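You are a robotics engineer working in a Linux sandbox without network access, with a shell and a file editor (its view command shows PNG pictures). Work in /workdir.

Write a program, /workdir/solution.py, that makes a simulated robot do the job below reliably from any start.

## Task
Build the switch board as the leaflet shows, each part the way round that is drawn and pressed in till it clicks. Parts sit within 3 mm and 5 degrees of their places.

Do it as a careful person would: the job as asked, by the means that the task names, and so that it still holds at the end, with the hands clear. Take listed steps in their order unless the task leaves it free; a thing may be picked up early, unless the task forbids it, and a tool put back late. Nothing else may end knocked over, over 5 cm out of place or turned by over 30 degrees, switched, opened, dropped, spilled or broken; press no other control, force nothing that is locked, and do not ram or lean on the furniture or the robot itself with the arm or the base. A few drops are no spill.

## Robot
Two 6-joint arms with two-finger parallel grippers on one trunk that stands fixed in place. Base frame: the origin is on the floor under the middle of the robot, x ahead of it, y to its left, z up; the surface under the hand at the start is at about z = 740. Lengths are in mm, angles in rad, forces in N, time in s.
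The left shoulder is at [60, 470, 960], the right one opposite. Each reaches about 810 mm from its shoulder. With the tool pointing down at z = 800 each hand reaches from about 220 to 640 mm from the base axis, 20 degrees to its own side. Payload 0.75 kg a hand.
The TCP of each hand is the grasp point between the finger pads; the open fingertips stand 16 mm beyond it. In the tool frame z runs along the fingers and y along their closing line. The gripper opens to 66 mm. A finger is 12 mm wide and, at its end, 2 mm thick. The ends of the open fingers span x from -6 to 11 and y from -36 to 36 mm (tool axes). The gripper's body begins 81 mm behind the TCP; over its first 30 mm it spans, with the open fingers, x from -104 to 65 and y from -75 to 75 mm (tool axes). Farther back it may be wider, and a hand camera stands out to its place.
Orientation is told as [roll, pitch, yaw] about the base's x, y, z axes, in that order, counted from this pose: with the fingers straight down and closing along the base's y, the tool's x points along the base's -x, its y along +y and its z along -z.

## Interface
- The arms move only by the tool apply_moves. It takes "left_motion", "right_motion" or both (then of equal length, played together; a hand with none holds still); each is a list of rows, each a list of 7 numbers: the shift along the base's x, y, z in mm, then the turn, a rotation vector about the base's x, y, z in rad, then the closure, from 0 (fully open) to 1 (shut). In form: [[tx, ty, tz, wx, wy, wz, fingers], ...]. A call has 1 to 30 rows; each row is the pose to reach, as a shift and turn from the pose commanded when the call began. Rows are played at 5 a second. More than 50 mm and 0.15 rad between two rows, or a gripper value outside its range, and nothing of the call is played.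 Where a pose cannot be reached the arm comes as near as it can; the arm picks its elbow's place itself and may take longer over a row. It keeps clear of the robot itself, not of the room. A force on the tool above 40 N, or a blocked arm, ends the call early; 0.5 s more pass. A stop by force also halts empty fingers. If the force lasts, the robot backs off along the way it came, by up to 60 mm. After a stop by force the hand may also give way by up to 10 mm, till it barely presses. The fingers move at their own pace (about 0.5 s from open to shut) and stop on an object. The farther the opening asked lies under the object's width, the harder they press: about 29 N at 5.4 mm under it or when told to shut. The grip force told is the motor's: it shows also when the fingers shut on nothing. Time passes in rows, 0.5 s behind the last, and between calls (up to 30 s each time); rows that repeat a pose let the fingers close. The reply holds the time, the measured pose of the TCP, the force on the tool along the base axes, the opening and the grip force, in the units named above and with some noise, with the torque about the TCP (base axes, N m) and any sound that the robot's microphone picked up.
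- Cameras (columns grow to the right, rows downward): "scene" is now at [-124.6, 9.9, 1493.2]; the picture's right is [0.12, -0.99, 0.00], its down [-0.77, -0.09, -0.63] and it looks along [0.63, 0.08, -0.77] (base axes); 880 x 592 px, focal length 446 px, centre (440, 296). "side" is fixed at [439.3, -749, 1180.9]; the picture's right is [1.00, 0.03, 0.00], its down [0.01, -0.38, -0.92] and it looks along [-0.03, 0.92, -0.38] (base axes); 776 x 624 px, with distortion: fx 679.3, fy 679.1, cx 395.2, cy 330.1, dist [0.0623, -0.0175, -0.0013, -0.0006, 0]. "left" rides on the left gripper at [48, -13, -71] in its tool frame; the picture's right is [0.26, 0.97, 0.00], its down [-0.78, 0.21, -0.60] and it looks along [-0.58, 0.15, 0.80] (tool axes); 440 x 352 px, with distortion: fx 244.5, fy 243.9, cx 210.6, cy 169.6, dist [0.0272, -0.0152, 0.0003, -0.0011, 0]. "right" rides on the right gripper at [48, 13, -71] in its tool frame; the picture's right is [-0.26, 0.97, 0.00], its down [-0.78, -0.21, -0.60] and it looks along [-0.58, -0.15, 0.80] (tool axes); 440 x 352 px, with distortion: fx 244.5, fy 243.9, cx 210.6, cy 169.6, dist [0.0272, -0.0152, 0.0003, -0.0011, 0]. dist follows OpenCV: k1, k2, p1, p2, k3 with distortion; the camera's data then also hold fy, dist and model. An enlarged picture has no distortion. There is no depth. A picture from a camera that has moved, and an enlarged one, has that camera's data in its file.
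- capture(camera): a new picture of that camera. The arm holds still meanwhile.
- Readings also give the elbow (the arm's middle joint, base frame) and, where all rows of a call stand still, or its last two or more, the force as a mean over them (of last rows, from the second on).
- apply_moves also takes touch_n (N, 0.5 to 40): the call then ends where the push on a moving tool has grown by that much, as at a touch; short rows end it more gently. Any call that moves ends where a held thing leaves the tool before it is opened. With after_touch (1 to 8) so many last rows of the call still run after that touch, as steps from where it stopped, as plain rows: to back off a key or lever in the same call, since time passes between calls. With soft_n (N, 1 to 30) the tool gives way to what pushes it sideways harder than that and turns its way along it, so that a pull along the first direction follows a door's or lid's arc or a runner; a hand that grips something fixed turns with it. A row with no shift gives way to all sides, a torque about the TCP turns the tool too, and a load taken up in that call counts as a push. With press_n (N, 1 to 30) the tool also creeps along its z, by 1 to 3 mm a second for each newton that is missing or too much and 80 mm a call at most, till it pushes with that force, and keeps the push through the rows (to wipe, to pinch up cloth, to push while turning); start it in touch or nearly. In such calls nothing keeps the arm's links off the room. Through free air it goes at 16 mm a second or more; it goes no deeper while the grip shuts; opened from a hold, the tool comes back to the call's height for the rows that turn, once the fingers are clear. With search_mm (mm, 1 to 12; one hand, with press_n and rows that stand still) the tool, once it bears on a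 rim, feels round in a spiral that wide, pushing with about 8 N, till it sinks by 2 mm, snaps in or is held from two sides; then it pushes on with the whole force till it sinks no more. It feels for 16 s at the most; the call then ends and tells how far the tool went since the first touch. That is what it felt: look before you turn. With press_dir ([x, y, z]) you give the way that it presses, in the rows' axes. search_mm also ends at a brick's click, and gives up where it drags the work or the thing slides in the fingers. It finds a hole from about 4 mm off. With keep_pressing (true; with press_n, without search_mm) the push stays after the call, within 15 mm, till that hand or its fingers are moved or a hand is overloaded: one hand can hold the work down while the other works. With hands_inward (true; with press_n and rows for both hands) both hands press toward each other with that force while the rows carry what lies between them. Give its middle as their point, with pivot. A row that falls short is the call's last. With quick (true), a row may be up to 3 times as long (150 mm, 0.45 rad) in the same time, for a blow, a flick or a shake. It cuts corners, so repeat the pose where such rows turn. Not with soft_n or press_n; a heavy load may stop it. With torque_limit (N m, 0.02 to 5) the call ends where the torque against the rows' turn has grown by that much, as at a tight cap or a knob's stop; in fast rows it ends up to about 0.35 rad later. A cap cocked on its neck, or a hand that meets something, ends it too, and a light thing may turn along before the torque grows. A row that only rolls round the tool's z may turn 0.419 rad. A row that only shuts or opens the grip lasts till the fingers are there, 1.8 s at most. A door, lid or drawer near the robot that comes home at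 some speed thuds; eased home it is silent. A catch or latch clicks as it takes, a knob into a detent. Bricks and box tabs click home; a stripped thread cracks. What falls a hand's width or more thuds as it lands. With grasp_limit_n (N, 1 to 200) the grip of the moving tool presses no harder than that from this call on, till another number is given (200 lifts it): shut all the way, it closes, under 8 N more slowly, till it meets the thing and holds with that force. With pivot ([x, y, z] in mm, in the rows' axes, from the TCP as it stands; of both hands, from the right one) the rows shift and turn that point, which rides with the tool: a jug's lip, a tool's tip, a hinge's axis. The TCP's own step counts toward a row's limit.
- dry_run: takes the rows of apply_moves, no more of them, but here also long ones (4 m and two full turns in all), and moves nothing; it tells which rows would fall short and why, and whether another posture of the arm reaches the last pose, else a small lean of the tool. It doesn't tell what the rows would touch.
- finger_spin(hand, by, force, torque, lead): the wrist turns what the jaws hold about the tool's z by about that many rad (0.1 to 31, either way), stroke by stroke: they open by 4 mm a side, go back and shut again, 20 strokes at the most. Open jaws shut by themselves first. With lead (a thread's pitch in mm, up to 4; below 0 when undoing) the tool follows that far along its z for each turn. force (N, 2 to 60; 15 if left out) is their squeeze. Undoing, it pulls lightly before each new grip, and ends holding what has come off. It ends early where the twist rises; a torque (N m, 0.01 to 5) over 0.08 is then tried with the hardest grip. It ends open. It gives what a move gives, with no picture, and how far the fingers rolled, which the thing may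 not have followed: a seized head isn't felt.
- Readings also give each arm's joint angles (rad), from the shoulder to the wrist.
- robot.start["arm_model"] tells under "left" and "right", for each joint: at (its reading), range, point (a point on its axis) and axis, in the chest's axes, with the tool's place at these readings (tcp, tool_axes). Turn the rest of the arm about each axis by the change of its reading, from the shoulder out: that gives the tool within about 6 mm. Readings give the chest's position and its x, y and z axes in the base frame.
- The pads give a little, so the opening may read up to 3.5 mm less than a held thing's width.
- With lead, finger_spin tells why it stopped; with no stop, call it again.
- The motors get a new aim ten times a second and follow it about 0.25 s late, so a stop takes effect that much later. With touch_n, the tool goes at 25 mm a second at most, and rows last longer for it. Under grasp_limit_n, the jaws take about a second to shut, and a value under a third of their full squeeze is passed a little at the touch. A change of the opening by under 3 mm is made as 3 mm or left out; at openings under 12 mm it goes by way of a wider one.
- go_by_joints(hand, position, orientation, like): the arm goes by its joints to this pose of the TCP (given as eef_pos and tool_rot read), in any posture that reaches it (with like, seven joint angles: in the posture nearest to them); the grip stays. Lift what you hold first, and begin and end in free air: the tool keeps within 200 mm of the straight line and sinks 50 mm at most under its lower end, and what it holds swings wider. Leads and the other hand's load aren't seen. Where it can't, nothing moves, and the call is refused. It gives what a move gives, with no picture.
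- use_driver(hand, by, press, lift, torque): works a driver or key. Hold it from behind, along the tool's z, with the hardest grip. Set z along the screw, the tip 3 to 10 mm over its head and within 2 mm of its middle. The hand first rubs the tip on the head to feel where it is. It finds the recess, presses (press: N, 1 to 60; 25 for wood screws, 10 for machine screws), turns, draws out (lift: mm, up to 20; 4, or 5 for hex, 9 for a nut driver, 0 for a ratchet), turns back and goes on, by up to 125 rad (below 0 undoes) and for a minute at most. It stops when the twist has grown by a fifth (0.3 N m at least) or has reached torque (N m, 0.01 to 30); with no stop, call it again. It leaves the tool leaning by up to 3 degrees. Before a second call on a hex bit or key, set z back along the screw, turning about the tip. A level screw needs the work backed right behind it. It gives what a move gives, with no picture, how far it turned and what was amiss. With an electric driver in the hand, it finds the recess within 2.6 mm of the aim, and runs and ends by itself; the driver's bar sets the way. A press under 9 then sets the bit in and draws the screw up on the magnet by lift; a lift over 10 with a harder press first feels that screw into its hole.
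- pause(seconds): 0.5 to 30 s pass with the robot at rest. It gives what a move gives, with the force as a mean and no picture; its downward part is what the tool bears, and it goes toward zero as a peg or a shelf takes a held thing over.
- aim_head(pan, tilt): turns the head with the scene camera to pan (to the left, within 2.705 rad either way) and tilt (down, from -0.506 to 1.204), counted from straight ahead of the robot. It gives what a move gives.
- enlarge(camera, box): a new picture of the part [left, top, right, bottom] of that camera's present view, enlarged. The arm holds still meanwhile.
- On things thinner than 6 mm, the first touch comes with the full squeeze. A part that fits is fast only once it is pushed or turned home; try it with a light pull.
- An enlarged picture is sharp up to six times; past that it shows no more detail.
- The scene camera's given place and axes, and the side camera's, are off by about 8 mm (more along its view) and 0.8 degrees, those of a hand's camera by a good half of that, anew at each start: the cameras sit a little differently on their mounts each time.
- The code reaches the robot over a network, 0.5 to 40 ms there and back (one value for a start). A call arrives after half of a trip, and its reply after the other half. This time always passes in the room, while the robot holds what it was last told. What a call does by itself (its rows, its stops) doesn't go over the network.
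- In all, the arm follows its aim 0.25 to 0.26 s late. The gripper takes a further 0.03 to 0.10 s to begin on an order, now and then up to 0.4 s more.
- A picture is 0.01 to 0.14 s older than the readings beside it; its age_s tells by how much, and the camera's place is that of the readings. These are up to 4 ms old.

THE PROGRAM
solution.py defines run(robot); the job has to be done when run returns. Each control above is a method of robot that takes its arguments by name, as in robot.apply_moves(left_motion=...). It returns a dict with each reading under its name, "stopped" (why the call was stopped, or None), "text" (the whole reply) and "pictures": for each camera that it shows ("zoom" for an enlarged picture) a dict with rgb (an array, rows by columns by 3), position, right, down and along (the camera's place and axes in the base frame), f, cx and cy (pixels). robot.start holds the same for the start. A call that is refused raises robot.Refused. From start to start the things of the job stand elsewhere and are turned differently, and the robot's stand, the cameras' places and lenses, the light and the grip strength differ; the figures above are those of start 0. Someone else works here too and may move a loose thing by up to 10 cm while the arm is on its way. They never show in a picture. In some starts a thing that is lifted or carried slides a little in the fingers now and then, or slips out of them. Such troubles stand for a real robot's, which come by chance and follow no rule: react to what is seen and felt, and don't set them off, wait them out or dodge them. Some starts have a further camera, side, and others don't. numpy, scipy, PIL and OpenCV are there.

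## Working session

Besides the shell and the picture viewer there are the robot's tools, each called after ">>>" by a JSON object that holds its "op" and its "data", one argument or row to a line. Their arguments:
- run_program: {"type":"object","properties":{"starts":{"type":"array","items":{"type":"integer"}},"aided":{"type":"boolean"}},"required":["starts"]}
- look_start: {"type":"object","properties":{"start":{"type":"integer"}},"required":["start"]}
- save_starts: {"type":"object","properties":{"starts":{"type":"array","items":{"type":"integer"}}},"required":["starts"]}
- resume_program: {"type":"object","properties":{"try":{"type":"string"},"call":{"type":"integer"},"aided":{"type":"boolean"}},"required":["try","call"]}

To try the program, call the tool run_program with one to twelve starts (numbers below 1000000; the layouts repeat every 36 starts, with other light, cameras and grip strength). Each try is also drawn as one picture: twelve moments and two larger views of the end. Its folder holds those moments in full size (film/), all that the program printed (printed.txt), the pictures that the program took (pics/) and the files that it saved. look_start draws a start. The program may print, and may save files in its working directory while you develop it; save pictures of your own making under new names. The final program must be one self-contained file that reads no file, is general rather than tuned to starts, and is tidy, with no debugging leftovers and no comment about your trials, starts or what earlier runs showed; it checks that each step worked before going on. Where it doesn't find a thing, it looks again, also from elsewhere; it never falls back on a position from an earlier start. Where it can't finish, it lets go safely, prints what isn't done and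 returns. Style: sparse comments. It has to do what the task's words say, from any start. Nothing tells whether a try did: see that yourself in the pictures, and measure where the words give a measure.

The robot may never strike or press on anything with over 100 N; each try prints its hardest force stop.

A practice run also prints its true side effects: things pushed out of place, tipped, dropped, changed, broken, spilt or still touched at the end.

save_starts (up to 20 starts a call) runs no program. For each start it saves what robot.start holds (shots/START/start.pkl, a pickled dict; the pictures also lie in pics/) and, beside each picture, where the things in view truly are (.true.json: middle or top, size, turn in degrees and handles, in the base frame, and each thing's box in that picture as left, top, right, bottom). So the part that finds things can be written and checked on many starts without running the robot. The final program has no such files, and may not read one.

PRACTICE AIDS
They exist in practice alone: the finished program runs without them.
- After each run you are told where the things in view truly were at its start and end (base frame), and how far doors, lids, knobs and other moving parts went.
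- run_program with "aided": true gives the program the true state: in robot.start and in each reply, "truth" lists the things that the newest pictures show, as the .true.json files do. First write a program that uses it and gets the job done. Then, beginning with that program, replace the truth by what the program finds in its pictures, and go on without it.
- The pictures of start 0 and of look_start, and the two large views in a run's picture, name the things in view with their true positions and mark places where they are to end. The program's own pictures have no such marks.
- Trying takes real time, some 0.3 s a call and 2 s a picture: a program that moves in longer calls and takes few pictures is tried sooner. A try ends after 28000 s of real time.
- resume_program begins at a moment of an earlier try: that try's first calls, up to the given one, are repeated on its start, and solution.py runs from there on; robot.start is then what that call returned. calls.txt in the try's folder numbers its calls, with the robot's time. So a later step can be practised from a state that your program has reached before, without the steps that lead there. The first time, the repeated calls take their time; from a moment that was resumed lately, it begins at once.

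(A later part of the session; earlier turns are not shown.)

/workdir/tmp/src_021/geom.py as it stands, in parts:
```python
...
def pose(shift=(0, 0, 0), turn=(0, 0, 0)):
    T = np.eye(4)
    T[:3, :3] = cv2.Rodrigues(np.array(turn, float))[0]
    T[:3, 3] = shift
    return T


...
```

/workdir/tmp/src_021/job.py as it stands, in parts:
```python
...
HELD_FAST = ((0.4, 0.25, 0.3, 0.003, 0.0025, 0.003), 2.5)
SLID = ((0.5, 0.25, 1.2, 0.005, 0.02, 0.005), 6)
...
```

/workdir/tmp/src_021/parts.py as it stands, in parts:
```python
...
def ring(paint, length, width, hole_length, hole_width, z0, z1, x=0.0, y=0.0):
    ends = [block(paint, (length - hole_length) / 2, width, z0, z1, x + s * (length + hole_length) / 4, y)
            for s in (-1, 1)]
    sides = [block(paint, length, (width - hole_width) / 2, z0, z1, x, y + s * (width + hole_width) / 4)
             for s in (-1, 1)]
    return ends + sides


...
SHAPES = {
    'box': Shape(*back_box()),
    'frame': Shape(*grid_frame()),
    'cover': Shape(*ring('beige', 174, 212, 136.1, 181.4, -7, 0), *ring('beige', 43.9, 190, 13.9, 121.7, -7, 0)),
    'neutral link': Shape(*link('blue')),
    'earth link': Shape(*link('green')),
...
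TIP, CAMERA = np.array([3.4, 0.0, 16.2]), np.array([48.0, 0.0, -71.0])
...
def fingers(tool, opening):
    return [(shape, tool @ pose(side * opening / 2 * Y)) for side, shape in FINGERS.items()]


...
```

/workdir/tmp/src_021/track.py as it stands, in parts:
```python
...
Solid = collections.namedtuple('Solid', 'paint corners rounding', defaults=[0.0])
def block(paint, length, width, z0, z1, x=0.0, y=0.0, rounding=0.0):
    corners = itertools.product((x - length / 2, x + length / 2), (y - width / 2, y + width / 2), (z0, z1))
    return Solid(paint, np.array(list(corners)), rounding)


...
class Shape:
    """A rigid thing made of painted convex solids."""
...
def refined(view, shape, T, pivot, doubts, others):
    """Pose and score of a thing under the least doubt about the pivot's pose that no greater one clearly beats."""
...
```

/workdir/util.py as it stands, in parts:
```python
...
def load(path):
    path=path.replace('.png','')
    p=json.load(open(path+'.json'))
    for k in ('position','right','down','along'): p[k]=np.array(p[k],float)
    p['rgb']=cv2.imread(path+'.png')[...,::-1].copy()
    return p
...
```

```bash
cd /workdir && cat src/survey.py src/world.py
```

```text
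from arm import *


# ---------------------------------------------------------------- the bench seen from the head

FAR_LEFT, EXTENT = np.array([900.0, 840.0]), np.array([720.0, 1680.0])
FINE, COARSE = 0.6, 4
GLOSSY = [PAINTS.index(paint) for paint in ('red', 'brass', 'grey', 'steel')]


def grow(image, radius):
    disc_kernel = cv2.getStructuringElement(cv2.MORPH_ELLIPSE, (2 * radius + 1,) * 2)
    return cv2.dilate(np.uint8(image) if image.dtype == bool else image, disc_kernel)


def tone(rgb):
    """Log brightness and two colour axes."""
    level = rgb.mean(-1) + 25
    return np.stack([np.log(level), (rgb[..., 0] - rgb[..., 2]) / level / 1.41,
                     (2 * rgb[..., 1] - rgb[..., 0] - rgb[..., 2]) / level / 2.45], -1)


def likeness(seen, expected, shade=0.3, tint=0.045):
    spread = tint + 0.3 * np.maximum(norm(expected[..., 1:]) - 0.12, 0)
    miss = seen - expected
    return np.exp(-0.5 * ((miss[..., 0] / shade) ** 2 + (norm(miss[..., 1:]) / spread) ** 2) ** 2 / 4)


def stitch(tiles):
    """Joins pictures from one place into that of a camera that looks straight down."""
    eye = np.array(tiles[0]['position'])
    size = (EXTENT[::-1] / FINE).round().astype(int)
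    cy, cx = (FAR_LEFT - eye[:2]) / FINE
    picture = dict(f=(eye[2] - BENCH_Z) / FINE, cx=cx, cy=cy, right=-Y, down=-X, along=-Z, position=eye)
    total = np.zeros((4, size[1], size[0]), np.float32)
    for tile in map(View, tiles):
        corners = np.array([(0, 0), (1, 0), (1, 1), (0, 1)]) * tile.size
        rays = tile.rays(corners)
        there = np.array([cx, cy]) - 0.5 + picture['f'] * rays[:, 1::-1] / rays[:, 2:]
        warp = cv2.getPerspectiveTransform(np.float32(corners), np.float32(there))
        weight = np.outer(*(np.clip(np.minimum(np.arange(n), np.arange(n)[::-1]), 0, 30) for n in tile.size[::-1]))
        for layer, values in zip(total, [*cv2.split(tile.rgb), 1]):
            layer += cv2.warpPerspective(np.float32(values * weight), warp, size)
    total[:3] /= np.maximum(total[3], 1e-3)
    return dict(picture, rgb=np.dstack([np.uint8(layer + 0.5) for layer in total[:3]]))


class Overview(View):
    """The whole bench in one picture."""

    def __init__(self, tiles, correction):
        super().__init__(stitch(tiles), blur=0.3)
        self.T = correction @ self.told
        small = cv2.resize(self.rgb, None, fx=1 / COARSE, fy=1 / COARSE, interpolation=cv2.INTER_AREA)
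        seen = tone(small)
        middle = small[len(small) // 3:, small.shape[1] // 4:-small.shape[1] // 4].reshape(-1, 3)
        middle = middle[middle.any(1)]
        green = tone(middle)[:, 2]
        usual = local = np.median(middle[green >= np.percentile(green, 70)], axis=0)
        for shade in (0.5, 0.3, 0.3, 0.25):
            weight = likeness(seen, tone(np.minimum(local, 255)), shade) ** 2
            level, weight = (cv2.GaussianBlur(x, (0, 0), 20) + 0.002 for x in (small[..., 0] / usual[0] * weight, weight))
            local = usual * (level / weight)[..., None]
        self.bare = likeness(seen, tone(np.minimum(local, 255)), 0.6) > 0.4
        wide = cv2.morphologyEx(np.uint8(self.bare), cv2.MORPH_OPEN, np.ones((9, 9)))
        if not wide.any():
            raise Setback('the bench is not in sight')
        self.bench = cv2.fillConvexPoly(wide, cv2.convexHull(cv2.findNonZero(wide)), 1) > 0
        for _ in range(3):
            weight = (self.bench * likeness(seen, tone(np.minimum(local, 255)), 0.25) ** 2)[..., None]
            blurred = cv2.GaussianBlur(np.dstack([small * weight, weight]), (0, 0), 16)
            local = (blurred[..., :3] + 0.002 * usual) / (blurred[..., 3:] + 0.002)
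        self.bare = self.bench & (likeness(seen, tone(local), 0.6) > 0.4)
        self.light = local / COLOURS[0]
        self.like = np.array([self.resembles(seen, k, COLOURS[k] * self.light, (0.65, 1)) for k in range(len(PAINTS))])
        self.small = small

    @staticmethod
    def resembles(seen, paint, lit, shades=(1,)):
        """Likeness to a paint, which may be in shade or in glare."""
        glare = np.where(np.isin(paint, GLOSSY), 0.8, 0.15)[..., None]
        variants = [lit * shade for shade in shades] + [lit + share * glare * (245 - lit) for share in (0.5, 1)]
        trust = [1] * len(shades) + [0.8, 0.6]
        return np.max([w * likeness(seen, tone(np.float32(np.minimum(v, 250))), tint=0.06) for w, v in zip(trust, variants)], 0)

    def ground(self, pixels, z):
        rays = self.rays(np.atleast_2d(pixels))
        return self.T[:3, 3] + rays * ((z - self.T[2, 3]) / rays[:, 2:])

    def covered(self, things, margin):
        """The coarse pixels that these things cover."""
        cover = np.zeros(self.bare.shape, np.uint8)
        for shape, T in things:
            for solid in shape.solids:
                outline = cv2.convexHull(np.int32(16 * ((self.project(apply(T, solid)) + 0.5) / COARSE - 0.5)))
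                cv2.fillConvexPoly(cover, outline, 1, shift=4)
        return grow(cover, margin) > 0

    def unexplained(self, things):
        """The coarse pixels that do not show these things."""
        v, u = np.nonzero(self.covered(things, 1))
        paint = cast(things, self.T[:3, 3], self.rays((np.c_[u, v] + 0.5) * COARSE - 0.5))[1]
        explained = np.float32(self.covered([(s, T) for s, T in things if s.radius < 60 and T[2, 3] < BATTEN_Z], 1))
        explained[v, u] += (paint == 0) | (self.like[paint, v, u] > 0.2)
        return cv2.blur(np.minimum(explained, 1), (5, 5)) < 0.6

    def guesses(self, shape, stances, where, count):
        """The poses, among the stances shifted over the marked pixels, whose colours match best."""
        step = max(1, int(shape.radius / 40))
        spots = np.argwhere(where[::step, ::step])[:, ::-1] * step
        cells = (spots // (40 + 40 * step)) @ (1, 100)
        line = np.arange(-1.3 * shape.radius, 1.3 * shape.radius, max(2.4, shape.radius / 14)) / (FINE * COARSE)
        offsets = np.stack(np.meshgrid(line, line), -1).reshape(-1, 2).round().astype(int)
        best, choice = np.zeros(len(spots)), np.zeros(len(spots), int)

        def standing(stance, spot):
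            middle = apply(stance, shape.middle)
            return pose(self.ground((spot + 0.5) * COARSE - 0.5, middle[2])[0] - middle) @ stance

        for cell in np.unique(cells):
            members = np.flatnonzero(cells == cell)
            centre = spots[members].mean(0)
            rays = self.rays((centre + offsets + 0.5) * COARSE - 0.5)
            index = np.clip(offsets[:, None] + spots[members], 0, self.size // COARSE - 1) @ (1, where.shape[1])
            scores = []
            for stance in stances:
                paint = cast([(shape, standing(stance, centre))], self.T[:3, 3], rays)[1]
                used = grow((paint > 0).reshape(len(line), -1), 1).ravel() > 0
                share = np.float32(np.unique(paint[used])[:, None] == paint[used])
                area = share.sum(1)
                match = share @ self.like.take(paint[used, None] * where.size + index[used]) / area[:, None]
                scores.append(np.exp(np.average(np.log(match + 0.1), 0, area / np.sqrt(area + 30))))
            best[members], choice[members] = np.max(scores, 0), np.argmax(scores, 0)
        while count and len(best) and best.max() > 0.25:
            k, count = best.argmax(), count - 1
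            yield standing(stances[choice[k]], spots[k])
            best[norm(spots - spots[k]) * FINE * COARSE < 0.6 * shape.radius] = 0

    def colour_match(self, shape, T, others):
        """How well each paint of a thing shows where it should, from 0 to 1."""
        corners = self.project(apply(T, shape.corners))
        step = max(2, int(shape.radius / 30))
        u, v = np.meshgrid(*(np.arange(int(a), int(b), step) for a, b in zip(corners.min(0), corners.max(0))))
        pixels = np.c_[u.ravel(), v.ravel()]
        pixels = pixels[self.shows(pixels)]
        _, paint, normal, owner = cast([(shape, T)] + others, self.T[:3, 3], self.rays(pixels))
        (u, v), paint, normal = pixels[owner == 0].T, paint[owner == 0], normal[owner == 0]
        lit = shaded(paint, normal) * self.light[v // COARSE, u // COARSE]
        weight = np.bincount(paint)[paint] ** -0.7
        return weight @ self.resembles(tone(self.rgb[v, u]), paint, lit) / (weight.sum() + 1e-9)

    def examine(self, kind, T, sigma, others, start=None):
        """The part as it best fits near a pose, with the quality of that fit."""
        thing = Thing(kind, T)
        reaches, spacing = ((20, 12, 6, 3, 2), 8) if thing.large else ((8, 4, 2), 3)
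        fit = Fit([self], [(thing.shape, np.eye(4))], T, sigma, others, start, reaches, spacing)
        thing.T, thing.quality = fit.T, fit.score * self.colour_match(thing.shape, fit.T, others) * min(1, fit.count / 50)
        if kind in TELLTALES and thing.quality > 0.1:
            thing.quality *= 0.87 + 0.2 * telltale_score(self, kind, fit.T, others)
        if not thing.large and tilt_of(fit.T) < 0.12 and abs(fit.T[2, 3] - BENCH_Z) < 6:
            top = apply(fit.T, thing.shape.high[2] * Z)
            thing.T = flat(*self.ground(self.project(top), BENCH_Z + thing.shape.high[2])[0, :2], BENCH_Z, yaw_of(fit.T))
        return thing

    def identify(self, kinds, T, sigma, others):
        """Examines a rough pose of the first kind, then the look-alikes of what is found there."""
        thing = self.examine(kinds[0], T, sigma, others)
        if thing.quality < 0.4 and not thing.large:
            pivot = pose(apply(T, thing.shape.middle))
            starts = [pivot @ flat(0, 0, 0, a) @ inv(pivot) @ T for a in (-0.6, -0.3, 0.3, 0.6)]
            thing = best_of([thing] + [self.examine(kinds[0], T, sigma, others, start) for start in starts])
            thing = self.examine(kinds[0], T, sigma, others, thing.T)
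        if thing.quality < 0.14:
            return [thing]
        return [self.examine(kind, T @ turn, sigma, others, thing.T @ turn) for kind in kinds for turn in look_alikes(kind)]

    def detect(self, kinds, stances, sigma, where, others, settle):
        """Finds as many parts of each kind as the list names."""
        streams = {kind: self.guesses(SHAPES[kind], stances[kind], where, 30) for kind in dict.fromkeys(kinds)}
        sites, chosen = [], []

        def site_at(point, quality):
            return next((s for s in sites if best_of(s).quality > quality and best_of(s).distance(point) < 4), None)

        for patience, (kind, stream) in itertools.product(range(5), streams.items()):
            lacking = kinds.count(kind) - sum(t.kind == kind and t.quality > 0.3 - 0.03 * patience for t in chosen)
            family = [kind] + [k for k in streams if k != kind and any({k, kind} <= f for f in FAMILIES)]
            fresh = (T for T in stream if not site_at(apply(T, SHAPES[kind].middle), 0.42))
            for T in itertools.islice(fresh, lacking and lacking + 2):
                found = self.identify(family, settle(SHAPES[kind], T), sigma, others)
                if best_of(found).quality > 0.14:
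                    site = site_at(best_of(found).middle, 0)
                    site.extend(found) if site else sites.append(found)
            options = [[best_of([t for t in site if t.kind == k] + [Thing(k, None)]) for site in sites] for k in kinds]
            pairs = linear_sum_assignment([[t.quality ** 2 for t in row] for row in options], maximize=True)
            chosen = [options[i][k] for i, k in zip(*pairs) if options[i][k].quality > 0.14]
        return chosen


def best_of(things):
    return max(things, key=lambda thing: thing.quality)
from survey import *


# ---------------------------------------------------------------- what lies where

CELL, MAP_CORNER = 2.0, np.array([-100.0, -900.0])
MAP = MAP_CORNER + CELL * np.moveaxis(np.mgrid[:550, :900], 0, -1)
SIDES_UP = [pose(turn=np.pi / 2 * axis) for axis in (0 * X, X, -X, Y, -Y, 2 * X)]


def cell_of(points):
    index = ((points[..., :2] - np.float32(MAP_CORNER)) / CELL + 0.5).astype(np.int32)
    return np.clip(index[..., 0], 0, len(MAP) - 1) * MAP.shape[1] + np.clip(index[..., 1], 0, MAP.shape[1] - 1)


def stances(shape, sides_up, count, span=2 * np.pi, floor=BENCH_Z):
    """Poses in which a shape stands on the floor, with its middle over the origin."""
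    standing = [pose(np.r_[-apply(side, shape.middle)[:2], floor - apply(side, shape.corners)[:, 2].min()]) @ side
                for side in sides_up]
    if 0 <= shape.low[2] < 1:
        standing[0][2, 3] = floor
    return [flat(0, 0, 0, k * span / count) @ T for T in standing for k in range(count)]


def heights(solids):
    """Map of the tops of convex solids."""
    layer = np.full(MAP.shape[:2], BENCH_Z, np.float32)
    for points in sorted(solids, key=lambda p: p[:, 2].max()):
        outline = cv2.convexHull(np.int32(16 * (points[:, 1::-1] - MAP_CORNER[::-1]) / CELL))
        cv2.fillConvexPoly(layer, outline, float(points[:, 2].max()), shift=4)
    return layer


def room_in(free):
    return CELL * cv2.distanceTransform(np.uint8(free), cv2.DIST_L2, 5)


class Terrain:
    """The heights of everything on the bench but one thing."""

    def __init__(self, world, but=None):
        solids = [apply(T, solid) for shape, T in solids_of(world.things, [but]) for solid in shape.solids]
        self.bench, self.known = world.bench, heights(solids)
        self.height = np.maximum(world.clutter, self.known)
        self.widened = {margin: grow(self.height, int(margin / CELL)) for margin in (0, 4, 12)}

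    def clearance(self, points, margin):
        """Least height of each set of points over whatever lies within the margin of them."""
        return (points[..., 2] - self.widened[margin].take(cell_of(points))).min(-1)

    def free_places(self, thing, sides_up):
        """Poses in which a thing could be set down for a new grip."""
        floor = BATTEN_Z if thing.large else BENCH_Z
        room = room_in(self.bench & (self.known == BENCH_Z) & (self.height <= floor))
        size = thing.shape.high - thing.shape.low
        merit = np.minimum(room, thing.shape.radius + 35) - 0.05 * norm(MAP - (350, 0))
        merit[(room < size[:2].min() / 2 + 5) | (MAP[..., 0] > (680 if thing.large else 560))] = -np.inf
        x, y = np.meshgrid(*np.linspace(thing.shape.low, thing.shape.high, 15).T[:2])
        footprint = np.r_[np.c_[x.ravel(), y.ravel(), 0 * x.ravel()], thing.shape.corners]
        places = []
        for _ in range(20):
            if merit.max() > -np.inf:
                spot = MAP.reshape(-1, 2)[merit.argmax()]
                merit[norm(MAP - spot) < (30 if thing.large else 60)] = -np.inf
                places += [flat(*spot, 0) @ T for T in stances(thing.shape, sides_up, 16, floor=floor)]
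        return [T for T in places if room.take(cell_of(apply(T, footprint))).min() > (4 if thing.large else 10)]


class World:
    """The box, the parts and the clutter, in axes that are levelled on the box."""

    def __init__(self):
        self.things, self.fitted = [], []
        self.correction, self.scenery, self.mirages = np.eye(4), 0, []

    @property
    def loose(self):
        return [thing for thing in self.things if thing not in self.fitted]

    def spare(self, kind):
        return [thing for thing in self.loose if thing.kind == kind]

    def missing(self):
        kinds = ['box'] + [step.kind for step in STEPS]
        for thing in self.things:
            kinds.remove(thing.kind)
        return sorted(kinds, key=lambda kind: -SHAPES[kind].radius)

    def forget(self, thing):
        """Drops a thing that a closer look did not show."""
        self.things.remove(thing)
        self.mirages.append(thing)

    def survey(self, tiles):
        """Brings the places of the loose parts and the clutter up to date from the head's pictures."""
        view = Overview(tiles, self.correction)
        first = not self.things
        if first:
            self.find_box(view)
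        for thing in self.loose:
            seen = view.examine(thing.kind, thing.T, (3, 3, 1, 0.02, 0.02, 0.1), solids_of(self.things, [thing]))
            if seen.quality > max(0.18, 0.7 * thing.quality):
                thing.T = seen.T
            else:
                self.things.remove(thing)
        if not first:
            self.find_in_board(view)
        changed = cv2.blur(np.float32(norm(view.small - self.scenery) > 25), (5, 5)) > 0.4
        self.find_parts(view, SIDES_UP[:1] if first else SIDES_UP, changed)
        self.map_clutter(view)
        if not self.missing():
            self.scenery = view.small * ~view.covered(solids_of(self.things), 2)[..., None]
        return view

    def search(self, tiles, correction, in_the_way):
        """Looks for the missing parts in the pictures of a hand's camera."""
        view = Overview(tiles, correction)
        self.find_in_board(view)
        self.find_parts(view, SIDES_UP, ~view.covered(in_the_way, 3), 0.3)

    def find_large(self, view, kind, floor, sigma):
        others = solids_of(self.things)
        where = cv2.blur(np.float32(view.bench & ~view.bare), (40, 40)) > 0.4
        turns = stances(SHAPES[kind], SIDES_UP[:1], 24, (2 if kind == 'box' else 1) * np.pi, floor)
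        found = [Thing(kind, None)]
        for T in view.guesses(SHAPES[kind], turns, where, 4):
            for start in (T, self.resting(view, SHAPES[kind], T))[:2 if others else 1]:
                if best_of(found).quality < 0.45:
                    found += view.identify([kind], view.examine(kind, start, sigma, others).T, sigma, others)
        return [thing for thing in [best_of(found)] if thing.quality > (0.13 if kind == 'box' else 0.3)]

    def find_box(self, view):
        sigma = (10, 10, 10, 0.02, 0.02, 0.2)
        found = self.find_large(view, 'box', BENCH_Z, sigma)
        if not found:
            raise Setback('the box is not in sight')
        box = found[0]
        for _ in range(3):
            level = flat(*box.T[:2, 3], BENCH_Z, yaw_of(box.T))
            self.correction = level @ inv(box.T) @ self.correction
            view.T = self.correction @ view.told
            box = view.examine('box', level, sigma, [])
        box.T = level
        self.things, self.fitted = [box], [box]

    def resting(self, view, shape, T):
        """Slides a pose on the bench along the line of sight onto whatever large thing is in the way."""
        eye, middle = view.T[:3, 3], apply(T, shape.middle)
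        rays = unit(apply(T, shape.corners) - eye)
        depth, _, normal, owner = cast(solids_of(t for t in self.things if t.large or t in self.fitted), eye, rays)
        level = np.where((owner >= 0) & (normal[:, 2] > 0.8), eye[2] + depth * rays[:, 2], BENCH_Z)
        rise = np.percentile(level, 80 if shape.radius > 60 else 50) - BENCH_Z
        return pose(rise * (eye - middle) / (eye - middle)[2]) @ T

    def find_in_board(self, view):
        """Looks for the missing parts in and on their own places."""
        for step in STEPS:
            seat, others = self.things[0].T @ step.place, solids_of(self.things)
            taken = any(thing.kind == step.kind and norm((thing.T - seat)[:2, 3]) < 15 for thing in self.things)
            if step.kind in self.missing() and not taken:
                seen = best_of([view.examine(step.kind, raised(seat, height), (3, 3, 2, 0.05, 0.05, 0.05), others)
                                for height in (2, step.entry / 2, step.entry)])
                if seen.quality > 0.3:
                    self.things.append(seen)

    def find_parts(self, view, sides_up, where, least=0):
        for kind in self.missing():
            if SHAPES[kind].radius > 60:
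                self.things += self.find_large(view, kind, BATTEN_Z, (10, 10, 15, 0.08, 0.08, 0.2))
        kinds = [kind for kind in self.missing() if SHAPES[kind].radius < 60]
        twice = [a for a, b in itertools.combinations(self.mirages, 2) if norm(a.middle - b.middle) < 8]
        where = where & ~view.covered(solids_of(twice), 3)
        where &= (grow(view.bench, 7) > 0) & (cv2.blur(np.float32(view.bare), (5, 5)) < 0.6)
        where &= (grow(view.bare | view.covered(solids_of(self.things), 0), 25) > 0) & view.unexplained(solids_of(self.things))
        upright = len(sides_up) == 1
        turns = {kind: stances(SHAPES[kind], sides_up, 12, np.pi) for kind in kinds}
        sigma = (5, 5, 1, 0.005, 0.005, 0.2) if upright else (4, 4, 4, 0.15, 0.15, 0.15)
        settle = (lambda shape, T: T) if upright else (lambda shape, T: self.resting(view, shape, T))
        found = view.detect(kinds, turns, sigma, where, solids_of(self.things), settle)
        if not upright: print('  found', [(t.kind, round(t.quality, 2), t.middle.round().tolist(), round(np.degrees(tilt_of(t.T)))) for t in found])  # DEV
        self.things += [thing for thing in found if thing.quality > least]

    def map_clutter(self, view):
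        """Estimates the heights of all that is not part of the job from its width."""
        pixels = (view.project(np.dstack([MAP, np.full(MAP.shape[:2], BENCH_Z + 5)])) + 0.5) / COARSE - 0.5

        def on_map(marks):
            return cv2.remap(np.uint8(marks), np.float32(pixels), None, cv2.INTER_NEAREST)

        strange = on_map(view.bench & ~view.bare & ~view.covered(solids_of(self.things), 2))
        strange = cv2.morphologyEx(strange, cv2.MORPH_OPEN, np.ones((4, 4)))
        self.bench = room_in(on_map(view.bench)) > 15
        height = np.maximum(2.2 * grow(room_in(strange), 8), 22)
        wooden = cv2.blur(np.float32(on_map(view.like[PAINTS.index('pine')] > 0.3)), (11, 11)) > 0.1
        self.clutter = np.where(strange & self.bench, np.where(wooden & (height < 36), BATTEN_Z, BENCH_Z + height), BENCH_Z)
        for thing in self.loose:
            if thing.large:
                corners = apply(thing.T, thing.shape.corners)
                under = grow(heights([corners]), 4) > BENCH_Z
                self.clutter[under] = np.clip(corners[:, 2].min(), BENCH_Z + 1, BATTEN_Z)
        self.clutter[MAP[..., 0] < 160] = 835
        for side in SIDES:
            self.clutter[norm(MAP - shoulder(side)[:2]) < 110] = 1000
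```

```bash
cd /workdir && cat src/plan.py; cat build.py mk.sh ed.py
```

```text
from world import *


# ---------------------------------------------------------------- choosing grips

HOVER = 35.0
REGRIP_COST = 1.0
SWING = 0.09
TILTS = np.radians([-55, -48, -44, -40, -30, -15, 0, 15, 30, 40, 48, 55, 62])
Handle = collections.namedtuple('Handle', 'x y heading width z room cost skew', defaults=[None])


def handles(kind):
    """Pairs of faces or corners to hold. Room is the free length along faces, skew the offset of corners on the pads."""
    across = np.pi / 2
    if kind == 'frame':
        return ([Handle(0, 0, across, 11.4, 2.5, 45, 0)] +
                [Handle(x, y, across, 18.1, -3.7, 8, 1) for x, y in ((74, 67.5), (74, 0), (-74, 0))] +
                [Handle(x, y, 0, 13.9, -3.7, 8, 1.2) for x in (-ROW, ROW) for y in (-95, 95)])
    if kind == 'cover':
        return ([Handle(0, y, across, 43.9, -3.5, 0, 0.3) for y in (-16, 16)] +
                [Handle(77.5, y, across, 19, -3.5, 12, 0.5 + y / 200) for y in (0, 67.5)] +
                [Handle(-77.5, y, across, 19, -3.5, 0, 0.6) for y in (-15, 15)] +
                [Handle(x, y, 0, 15.3, -3.5, 0, 0.8 if min(x, y) > 0 else 1.1) for x in (-ROW, ROW) for y in (-98.3, 98.3)])
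    if kind == 'knob':
        return [Handle(0, 0, 0, 29, 3.5, 0, 0, 0)]
    length, width = (SHAPES[kind].high - SHAPES[kind].low)[:2]
    z = 8.5 if 'link' in kind else 10.5 if kind == 'fuse carrier' else 21
    found = [Handle(0, 0, 0, width, z, max(length / 2 - 9, 0), 0.1 * (width > length + 5)),
             Handle(0, 0, across, length, z, max(width / 2 - 9, 0), 0.1 * (length > width + 5))]
    diagonal = np.hypot(length, width)
    for side, (twisted, cost) in itertools.product((-1, 1), ((0, 2.5), (0.14, 3.7), (0.27, 6)) if 'link' in kind else [(0, 4)]):
        heading = side * (np.arctan2(length, width) + twisted * np.sign(width - length))
        found.append(Handle(0, 0, heading, diagonal * np.cos(twisted), z - 5 * twisted, 0, cost, diagonal / 2 * twisted))
    return found


class Grip:
    """A pose of the tool in a part's axes."""

    def __init__(self, tool, width, cost, by_corners, swing):
        self.tool = tool = tool @ pose(TIP, swing * X) @ pose(-TIP)
        self.width, self.cost, self.square = width, cost + 15 * abs(swing), not (by_corners or swing)
        self.swing = swing  # DEV
        self.opening, self.squeeze = min(width + 10, 66), 9 if by_corners else 200
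        self.fingers, self.hand = apply(tool, finger_points(self.opening)), apply(tool, HAND_POINTS)


@functools.cache
def grips(kind):
    shape, found = SHAPES[kind], []
    for x, y, heading, width, z, room, cost, skew in handles(kind):
        by_corners = skew is not None and kind != 'knob'
        from_below = [] if by_corners or shape.radius > 60 else np.radians([-135, 135])
        for tilt, turn, slide in itertools.product([*TILTS, *from_below], (0, np.pi), {0, room, -room}):
            if slide * tilt <= 0 and not (by_corners and (tilt > 1 or skew > 10 * np.sin(tilt) ** 2)):
                ahead = slide if skew is None else np.sign(tilt) * (6 * np.sin(tilt) ** 2 + 0.8 * skew)
                height = z + (5 * abs(np.sin(tilt)) if abs(tilt) < 2 else 2)
                tip = apply(flat(x, y, height, heading + turn), ahead * X)
                price = cost + 0.3 * abs(slide) / max(room, 13) + 0.25 * tilt ** 2
                may_swing = skew is None and shape.radius < 60 and 0.5 < abs(tilt) < 2 and abs(slide) == room
                for swing in (0, SWING, -SWING) if may_swing else [0]:
                    found.append(Grip(hand(tip, heading + turn, tilt), width, price, by_corners, swing))
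    return [grip for grip in found if shape.distance(grip.fingers).min() > 1 and shape.distance(grip.hand).min() > 6]


def blindness(shape, grip):
    """Near 1 where the hand's camera sees a held part only from above, and so can hardly tell how it leans."""
    eye = apply(grip.tool, CAMERA)
    beside = np.maximum(np.abs(eye[:2]) - shape.high[:2], 0)
    return np.exp(-5 * norm(beside) / max(eye[2] - shape.high[2], 1)) * (shape.radius < 60)


def sameness(tools, tried):
    """How much each tool pose is like those that were tried."""
    misses = np.array(tools)[:, None] - np.reshape(tried, (-1, 4, 4))
    return np.exp(-np.square(misses)[..., :3, :3].sum((2, 3)) / 0.3).sum(1)


def strain(arm, tools):
    """How awkward each tool pose is for an arm; infinite where it, or the way down to it, is out of reach."""
    q, spare = arm.solve(np.array([tools, raised(tools, HOVER)]))
    spare = spare.min(0)
    margin = np.minimum(q - Q_LOW, Q_HIGH - q)[..., 3:].min((0, -1))
    margin = np.minimum(margin, np.minimum(q[..., 4] - 0.25, 2.8 - q[..., 2]).min(0))
    cost = 4 * np.exp(-np.maximum(spare, 0) / 9) + np.exp(-np.maximum(margin, 0) / 0.12) + 0.06 * q[0, ..., 3] ** 2
    return np.where((spare > 3) & (margin > 0.05) & (np.abs(q[0] - q[1]).max(-1) < 0.5), cost, np.inf)


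def crowding(terrain, fingers, body):
    """How near the fingers and the hand come to other things; infinite where they would touch."""
    free = (terrain.clearance(fingers, 0) > 0.5) & (terrain.clearance(body, 4) > 5)
    near = np.clip(-terrain.clearance(fingers, 4) / 4, 0, 1) + np.clip(1 - terrain.clearance(body, 12) / 14, 0, 1.5)
    return np.where(free, 0.7 * near, np.inf)


def hold_costs(arms, terrain, poses, options):
    """Cost of holding a part at each pose with each arm and grip."""
    poses = np.array(poses)
    costs = np.stack([strain(arm, poses[:, None] @ np.array([grip.tool for grip in options])) for arm in arms], 1)
    for k, grip in enumerate(options):
        rows = np.flatnonzero(np.isfinite(costs[..., k]).any(1))
        turns, shifts = np.float32(poses[rows, :3, :3].transpose(0, 2, 1)), np.float32(poses[rows, None, :3, 3])
        points = (np.float32(p) @ turns + shifts for p in (grip.fingers, grip.hand))
        costs[rows, :, k] += crowding(terrain, *points)[:, None] + grip.cost / 2
    return costs.reshape(len(poses), -1)


def leaning_costs(arms, terrain, poses, options, most, price):
    """Like hold_costs, but the hand may lean by some angle about each pose, at a price, to reach it."""
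    turns = [0 * X] + [0.07 * apply(flat(0, 0, 0, -a), X) for a in np.linspace(0, np.pi, 5)] + [a * X for a in (-0.2, -0.13, 0.13, 0.2)]
    costs = np.inf
    for turn in (turn for turn in turns if norm(turn) <= most):
        leaning = [pose(T[:3, 3], turn) @ pose(-T[:3, 3]) @ T for T in poses]
        costs = np.minimum(costs, hold_costs(arms, terrain, leaning, options) + price * norm(turn))
    return costs


class Transfer:
    """The next carry on the cheapest way of a thing to its seat: there at once, or to a place for a new grip."""

    def __init__(self, arms, terrain, thing, seat, step, regrip=True):
        options, turns = grips(thing.kind), symmetries(thing.kind)
        starts, goals = ([T @ turn for turn in turns] for T in (thing.T, seat))
        lean, final = 0 if thing.large else 0.25, len(goals)
        taking = leaning_costs(arms, terrain, starts, options, 0 if thing.upright else min(lean, 0.15), 50)
        high, low = (leaning_costs(arms, terrain, raised(goals, share * step.release), options, lean, 22) for share in (1, 0.7))
        failed = [turn @ tool for turn in turns for tool in step.failed_grips]
        stale = np.tile(sameness([grip.tool for grip in options], failed), len(arms))
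        blind = np.tile([blindness(thing.shape, grip) for grip in options], len(arms))
        taking += stale / 2
        leaving = np.minimum(high + 0.8, low) + stale + (0.4 + 0.8 * len(step.failed_grips)) * blind
        if regrip and (taking.min(0) + leaving.min(0)).min() > leaving.min() + REGRIP_COST + 0.4:
            places = terrain.free_places(thing, SIDES_UP[:1] if tilt_of(thing.T) < 0.6 else SIDES_UP[:5])
            if places:
                holding, onward = hold_costs(arms, terrain, places, options), leaving.min(0)
                for _ in range(3):
                    staging = holding + (holding + stale / 2 + onward).min(1, keepdims=True) + REGRIP_COST
                    onward = np.minimum(onward, staging.min(0))
                goals, leaving = goals + places, np.vstack([leaving, staging])
        total = taking.min(0) + leaving.min(0)
        best = total.argmin()
        self.thing, self.cost, self.terrain = thing, total[best], terrain
        self.arm, self.grip = arms[best // len(options)], options[best % len(options)]
        self.start, self.goal = starts[taking[:, best].argmin()], goals[leaving[:, best].argmin()]
        self.final, self.in_reach = leaving[:, best].argmin() < final, np.isfinite(taking).any()

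    def refuge(self):
        """A place to set the thing down when it cannot go to its goal."""
        places = self.terrain.free_places(self.thing, SIDES_UP[:1 if tilt_of(self.start) < 0.6 else 6])
        places = [T for T in places if norm((T - self.goal)[:2, 3]) > 50]
        costs = hold_costs([self.arm], self.terrain, places, [self.grip]) if places else np.inf
        return self.start if self.thing.upright or np.isinf(np.min(costs)) else places[costs.argmin()]


def pressing_poses(kind):
    """Tool poses in a part's axes that push on it evenly, each with its opening."""
    top = {'frame': 11.7, 'cover': 0, 'regulator': 28.4, 'switch': 29.4, 'bell push': 31.5}.get(kind, SHAPES[kind].high[2])
    for heading, tilt in itertools.product(np.arange(24) * np.pi / 12, TILTS):
        along_x, along_y = abs(np.sin(heading)) + 1e-6, abs(np.cos(heading)) + 1e-6
        spread = {'regulator': 11, 'fuse base': min(17.5 / along_x, 8 / along_y), 'cover': 14.5 / along_x}.get(kind, 0)
        if spread < 30:
            tip = apply(flat(0, 0, top + 5 * abs(np.sin(tilt)), heading), 5 * np.cos(tilt) * np.sign(tilt) * X)
            yield hand(tip, heading, tilt), max(2 * spread - 1.4, 0), tilt ** 2 + 0.1 * tilt + 0.8 * (kind == 'fuse base' and spread * along_x < 16)


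def plan_press(arms, terrain, step, seat):
    """The arm, the tool pose in the part's axes and the opening that suit best to press a part home."""
    tools, openings, costs = map(np.array, zip(*pressing_poses(step.kind)))
    placed_tools = raised(seat, 2) @ tools
    tips = np.array([apply(raised(T, 1), finger_points(opening)) for T, opening in zip(placed_tools, openings)])
    costs += crowding(terrain, tips, np.array([apply(T, HAND_POINTS) for T in placed_tools]))
    costs += 1.5 * sameness(tools, step.presses)
    totals = np.array([costs + strain(arm, placed_tools) + 3 * np.exp(-np.maximum(spare, 0) / 15)
                       + 0.1 * np.abs(q - arm.q).max(1) + 0.6 * arm.parked
                       for arm in arms for q, spare in [arm.solve(placed_tools)]])
    if np.isinf(totals.min()):
        raise Setback(f'no hand can press the {step.kind}')
    which, best = divmod(totals.argmin(), len(tools))
    return arms[which], tools[best], openings[best]


def route(arm, terrain, goal, points):
    """Joint targets that lift the hand, take it across at the lowest safe level and lower it to the goal."""
    for level in range(790, 1090, 20):
        start, end = (raised(T, max(0, level - apply(T, TIP)[2])) for T in (arm.tool, goal))
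        rise, over = arm.line(arm.q, start), arm.solve(end)[0]
        across = np.linspace(rise[-1], over, int(np.abs((over - rise[-1]) * (2, 2, 1.5, 1, 1, 1)).max() / 0.13) + 2)
        tips = np.array([apply(arm.tool_at(q), TIP) for q in across])
        dip = np.maximum(np.linspace(*tips[[0, -1], 2], len(tips)) - tips[:, 2], 0)
        across[:, 1] -= dip / norm(tips[:, :2] - shoulder(arm.side)[:2])
        room = terrain.clearance(np.array([apply(arm.tool_at(q), points) for q in across]), 12)
        if room.min() > 12:
            corners = [[q, q] if apply(T, TIP)[2] < level - 5 else [] for q, T in ((rise[-1], arm.tool), (over, goal))]
            return rise + corners[0] + list(across[1:]) + corners[1] + arm.line(over, goal, 22)
    raise Setback('there is no free way for the hand')
import sys,re
out=''
for n in sys.argv[1:]:
    t=open(f'/workdir/src/{n}.py').read()
    t=re.sub(r'^from \w+ import \*\n','',t,flags=re.M)
    out+=t.strip('\n')+'\n\n\n'
open('/workdir/solution.py','w').write(out.rstrip('\n')+'\n')
python3 build.py geom track parts kin arm survey world plan job
def sub(f,*pairs):
    f=f if '.' in f else f'/workdir/src/{f}.py'
    s=open(f).read()
    for a,b in zip(pairs[::2],pairs[1::2]):
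        if isinstance(a,tuple):
            assert s.count(a[0])==1,(f,a[0],s.count(a[0]))
            i=s.index(a[0]); j=s.index(a[1],i+1); s=s[:i]+b+s[j:]
        else:
            assert s.count(a)==1,(f,a,s.count(a))
            s=s.replace(a,b)
    open(f,'w').write(s)
```

```bash
cd /workdir && cat an52.py an53.py an54.py lv.py brief.py seg.sh
```

```text
from lv import *
D=[]
for f in sorted(glob.glob(f'runs/{sys.argv[1]}_*/log.pkl')):
    name=f.split('/')[1]; R=Run(name); seq=[]
    for e in R.looks+[dict(tag='end',notes={})]:
        if e['tag']=='insert':
            if e['notes']: seq.append(e)
        elif seq:
            H=[x for x in seq if 'held' in x['notes']]; B=[x for x in seq if 'board' in x['notes']]
            if len(H)>1 and B and e['tag']=='press' and H[-1]['k']>B[-1]['k']:
                h=H[0]; n=h['notes']['held']; v,tool=R.fix(h['k']); v.rgb*=np.clip(200/np.percentile(v.rgb[::4,::4],98),1,1.7); v.rgb=v.rgb.astype(np.float16)
                D.append(dict(name=name,k=h['k'],kind=n['kind'],view=v,tool=tool,opening=h['opening'],prior=n['prior'],T=n['T'],things=n['things'],final=inv(B[-1]['notes']['board']['T'])@H[-1]['tool']@inv(tool),taps=len(B)))
            seq=[]
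pickle.dump(D,open('tmp/held.pkl','wb')); print(len(D))
from lv import *
np.set_printoptions(precision=2)
D=pickle.load(open('tmp/held.pkl','rb')); G={}
opts={'now':HELD_FAST[0],'t.15':(.15,.15,.12,.003,.0025,.003),'t.07':(.07,.07,.07,.003,.0025,.003),'t.04':(.04,.04,.04,.002,.0012,.002)}
for d in D:
    sh=SHAPES[d['kind']]
    if sh.radius>60: continue
    v=d['view']; v.rgb=np.float32(v.rgb); tips=d['tool']@pose(TIP); plumb=tips@pose(turn=np.arctan2(-tips[2,0],-tips[2,2])*Y)
    oth=[(SHAPES[a],T) for a,T,f in d['things']]+fingers(d['tool'],d['opening'])
    Ts=[d['prior'],d['T']]+[refined(v,sh,d['prior'],plumb,((s,2.5),SLID),oth)[0] for s in list(opts.values())[1:]]
    A=(d['final']@plumb)[:3,:3]; E=np.array([np.r_[(d['final']@T)[:2,3]@A[:2,:2],np.degrees((d['final']@T)[:2,2]@A[:2,0])] for T in Ts])
    tilt=np.degrees(np.arctan2(-tips[2,0],-tips[2,2])); v.rgb=None
    G.setdefault((d['kind'] if d['kind'] in('fuse base','fuse carrier','knob') else 'link' if 'link' in d['kind'] else 'module','wide' if d['opening']>35 else 'narrow','steep' if tilt>44 else 'mid' if tilt>-5 else 'neg'),[]).append(E)
print('prior logged',list(opts)[1:])
for k in sorted(G): a=np.array(G[k]); print(k,len(a),'x mean',a[:,:,0].mean(0),'sd',a[:,:,0].std(0),'y rms',np.sqrt((a[:,:,1]**2).mean(0)))
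a=np.vstack(list(G.values())); print(np.sqrt((a**2).mean(0)).T,a.mean(0).T,np.median(abs(a),0).T)
from lv import *
D=pickle.load(open('tmp/held.pkl','rb')); ims=[]
for d in D:
    if (d['kind']=='fuse base' and d['opening']>35) or d['kind']=='knob' or (d['kind']=='fuse carrier' and len(ims)<8):
        v=d['view']; v.rgb=np.float32(v.rgb); v.rgb=255*(np.clip(v.rgb,0,255)/255)**.6; F=fingers(d['tool'],d['opening']); sh=SHAPES[d['kind']]
        im=draw(v,[(sh,d['T'])],F); im=draw(v,[(sh,d['prior'])],F,1,(0,255,255),im); cv2.putText(im,f"{d['name']} {d['k']} o{d['opening']} {(d['final']@d['prior'])[:3,3]}",(5,20),0,.5,(255,255,0),2); cv2.putText(im,f"taps {d['taps']} {deg(twist(d['final']@d['T']))[:5]}",(5,40),0,.5,(255,255,0),2); ims.append(im)
montage(ims,4,'tmp/m.png')
from bundle import *
from job import *
import glob,time
np.set_printoptions(precision=1)
class Run:
    def __init__(s,name):
        s.L=pickle.load(open(f'runs/{name}/log.pkl','rb')); files=sorted(glob.glob(f'runs/{name}/pics/*_zoom.png'),key=lambda f:int(f.split('/')[-1].split('_')[0]))
        s.looks=[e for e in s.L if 'pic' in e]
        if len(files)!=len(s.looks): print('pics',len(files),'looks',len(s.looks))
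        for k,(e,f) in enumerate(zip(s.looks,files)): e['file']=f
        for k,e in enumerate(s.looks): e['k']=k
        for e in s.L:
            if 'pic' in e: last=e; e['notes']={}
            elif 'note' in e: last['notes'][e['note']]=e
    def view(s,k):
        e=s.looks[k]; p=e['pic']
        v=View(dict(p,rgb=cv2.imdecode(p['rgb'],1)) if isinstance(p,dict) else load(e['file']))
        if 'T' in e: v.T=e['T']; mask(v,fingers(e['tool'],e['opening']),2)
        return v
    def fix(s,k):
        """view in the axes that its notes use"""
        e=s.looks[k]; v=s.view(k); tool=e.get('after',e['tool']); v.T=tool@inv(e['tool'])@v.T; return v,tool
    def overlay(s,k,scale=2,crop=None):
        e=s.looks[k]; v,tool=s.fix(k); n=e['notes']; F=fingers(tool,e['opening']); im=None; held=[]
        for key in ('held','refit'):
            if key in n: held=[(SHAPES[n[key]['kind']],n[key]['T'])]; world=[(SHAPES[a],T) for a,T,f in n[key]['things'] if T is not n[key]['prior']]; im=draw(v,held,F+world,scale)
        if 'board' in n: b=n['board']; im=draw(v,placed(b['T']@inv(b['prior']),[(SHAPES[a],T) for a,T,f in b['things'] if f]),F+held,scale,(0,255,255),im)
        if im is None: im=cv2.resize(v.rgb.astype(np.uint8),None,fx=scale,fy=scale)
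        im=cv2.resize(im,(int(440*scale),int(352*scale))); cv2.putText(im,str(k),(5,25),0,.8,(255,255,0),2); return im
    def find(s,kind,note='board'): return [e['k'] for e in s.looks if note in e['notes'] and any(n.get('kind')==kind for n in e['notes'].values())]
import sys,glob,re
run=sys.argv[1]; only=sys.argv[2:]
for f in sorted(glob.glob(f'runs/{run}_start*/printed.txt'),key=lambda f:int(re.search(r'start(\d+)',f)[1])):
    s=re.search(r'start(\d+)',f)[1]
    if only and s not in only: continue
    out=f'== {s}'; last=''; lastpush=''
    L=[re.sub(r' +',' ',l.strip()).replace('[ ','[').replace(' ]',']') for l in open(f)]
    for k,l in enumerate(L):
        if l.startswith('CARRY'):
            m=re.match(r'CARRY (.*) (left|right) cost (\S+) w (\S+) tilt (\S+) tip (\S+) .* spare (\S+) (FINAL|stage).* t (\d+)',l); out+=f'\n{m[9]} {m[1]} {m[2][0].upper()} w{m[4]}{"~"*(m[6]!="0")} t{m[5]} s{m[7]}'+(' stage' if m[8]=='stage' else '')
        elif l.startswith('there'):
            v=re.search(r'\[(.*)\]',l)[1].split(); out+=f' |z{v[2]}'
        elif l.startswith('held'):
            v=[float(x) for x in re.search(r'\[(.*)\]',l)[1].split()]; sc=float(l.split()[1])
            if sc<.3 or max(map(abs,v))>2.5: out+=f' (held {sc} {v})'
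        elif l.startswith('press'): out+=' P'+l.split()[3]; inpress=1
        elif l.startswith('heard'): out+=' '+l[7:]+(L[k+1].split()[1] if k+1<len(L) and L[k+1].startswith('push') else '')
        elif l.startswith(('SETBACK','STOP','DROP','lies','no way','around','MEND','not done','Trace')) or 'Error' in l or (l.startswith('survey') and '[]' not in l): out+=' !'+l[:75]
    print(out)
# sh seg.sh RUN START from to
awk "/$3/,/$4/" runs/$1_start$2/printed.txt | grep -v "${5:-sink\|locate\|push [048] \|push 12\|push 2.5}" | cut -c1-130 | sed 's/  */ /g'
```

```bash
cd /workdir && export OMP_NUM_THREADS=1 OPENBLAS_NUM_THREADS=1 && cat > an55.py <<'EOF'
from lv import *
np.set_printoptions(precision=2,suppress=True,linewidth=200)
D=pickle.load(open('tmp/held.pkl','rb')); G={}
def plug(paint,l,w,z0,z1,c,h):
    return Solid(paint,np.vstack([block(paint,l,w,z0+h,z1).corners,block(paint,l-2*c,w-2*c,z0,z0+h).corners[::2]]))
top=ring('slate', 44.45, 21.8, 26.4, 10.4, 17.45, 28.5); cap=block('orange', 32, 14, 7.35, 19.3, rounding=1.5)
CH=[(1,1),(1.5,1.5),(2,2),(1,2),(1.5,3)]
V={'fuse base':[SHAPES['fuse base']]+[Shape(*top,plug('black',39.2,18.2,0,17.7,*c)) for c in CH],
   'fuse carrier':[SHAPES['fuse carrier']]+[Shape(cap,plug('grey',25.9,9.8,0,8,*c)) for c in CH]}
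for d in D:
    if d['kind'] not in V: continue
    v=d['view']; v.rgb=np.float32(v.rgb); tips=d['tool']@pose(TIP); plumb=tips@pose(turn=np.arctan2(-tips[2,0],-tips[2,2])*Y)
    oth=[(SHAPES[a],T) for a,T,f in d['things']]+fingers(d['tool'],d['opening'])
    R=[(d['prior'],0)]+[refined(v,sh,d['prior'],plumb,(HELD_FAST,SLID),oth) for sh in V[d['kind']]]
    A=(d['final']@plumb)[:3,:3]; E=np.array([np.r_[(d['final']@T)[:2,3]@A[:2,:2],s] for T,s in R])
    tilt=np.degrees(np.arctan2(-tips[2,0],-tips[2,2])); v.rgb=None
    print(d['name'],d['k'],d['kind'],round(d['opening']),round(tilt),d['taps'],E[:,0],E[1:,2])
EOF
python3 an55.py
```

```text
020_start10 215 fuse base 47 54 2 [-0.53  1.14  2.18  1.41  1.15  2.29  1.19] [0.42 0.37 0.38 0.37 0.42 0.41]
020_start14 146 fuse base 48 54 1 [1.12 1.36 1.44 1.71 1.51 1.81 3.03] [0.66 0.61 0.61 0.59 0.64 0.59]
020_start31 119 fuse base 48 55 5 [0.36 0.12 1.03 0.46 2.13 0.85 1.71] [0.54 0.48 0.53 0.49 0.53 0.52]
020_start31 168 fuse carrier 13 54 2 [-3.73 -1.2  -4.51 -4.32 -3.95 -4.69 -4.37] [0.6  0.32 0.33 0.31 0.34 0.37]
020_start32 115 fuse base 48 48 1 [-1.35 -0.43  0.33 -0.1  -0.24  0.25 -0.25] [0.54 0.47 0.51 0.48 0.53 0.51]
020_start32 145 fuse carrier 13 55 1 [-1.86 -0.95 -1.82 -1.47 -1.32 -1.87 -1.57] [0.37 0.31 0.34 0.3  0.36 0.38]
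020_start33 99 fuse base 21 49 1 [-0.4  -0.16 -0.38  0.2  -0.17 -0.09 -0.13] [0.7  0.67 0.65 0.65 0.7  0.7 ]
020_start33 133 fuse carrier 13 55 1 [-1.9  -0.5  -0.87 -0.57 -1.24 -0.68 -2.23] [0.49 0.3  0.31 0.35 0.31 0.38]
020_start34 111 fuse base 21 49 1 [0.52 0.67 0.61 0.78 0.7  0.73 0.73] [0.71 0.67 0.66 0.65 0.7  0.66]
020_start34 150 fuse carrier 13 48 1 [-1.5  -0.65 -1.12 -0.62 -0.86 -1.35 -0.67] [0.59 0.48 0.5  0.44 0.52 0.56]
020_start35 139 fuse base 20 40 1 [-0.04 -0.41 -0.39 -0.41 -0.41 -0.39 -0.4 ] [0.63 0.6  0.59 0.59 0.62 0.62]
020_start35 166 fuse carrier 13 48 1 [-1.12 -0.01 -0.39  0.03 -0.23 -0.52 -0.08] [0.54 0.41 0.42 0.34 0.41 0.44]
021_start41 226 fuse base 44 62 4 [2.95 4.93 2.48 2.04 3.63 2.46 3.19] [0.42 0.37 0.43 0.48 0.46 0.42]
021_start46 111 fuse base 21 -48 1 [-1.22 -1.21 -1.21 -1.25 -1.3  -1.3  -1.27] [0.54 0.54 0.54 0.53 0.53 0.52]
021_start49 70 fuse base 21 55 1 [-1.56  1.99  0.09  0.46  1.08  0.11 -0.58] [0.69 0.64 0.66 0.72 0.69 0.5 ]
021_start49 88 fuse carrier 13 55 1 [-2.42 -2.   -2.37 -1.61 -1.44 -2.39 -1.43] [0.25 0.22 0.23 0.21 0.22 0.23]
021_start50 62 fuse base 21 61 1 [-0.12 -0.22 -0.46  0.26 -0.17 -0.12 -0.2 ] [0.64 0.6  0.58 0.56 0.63 0.62]
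021_start50 79 fuse carrier 13 55 3 [-2.53 -1.98 -2.24 -1.89 -2.45 -2.13 -2.58] [0.54 0.36 0.36 0.39 0.4  0.38]
021_start60 55 fuse base 20 55 1 [-0.53 -0.15 -0.29  0.1   2.38 -0.02 -0.09] [0.73 0.7  0.64 0.61 0.71 0.67]
021_start60 75 fuse carrier 13 55 1 [-0.3   0.17  0.05  0.21 -0.15  0.05 -0.22] [0.56 0.36 0.38 0.39 0.39 0.37]
```

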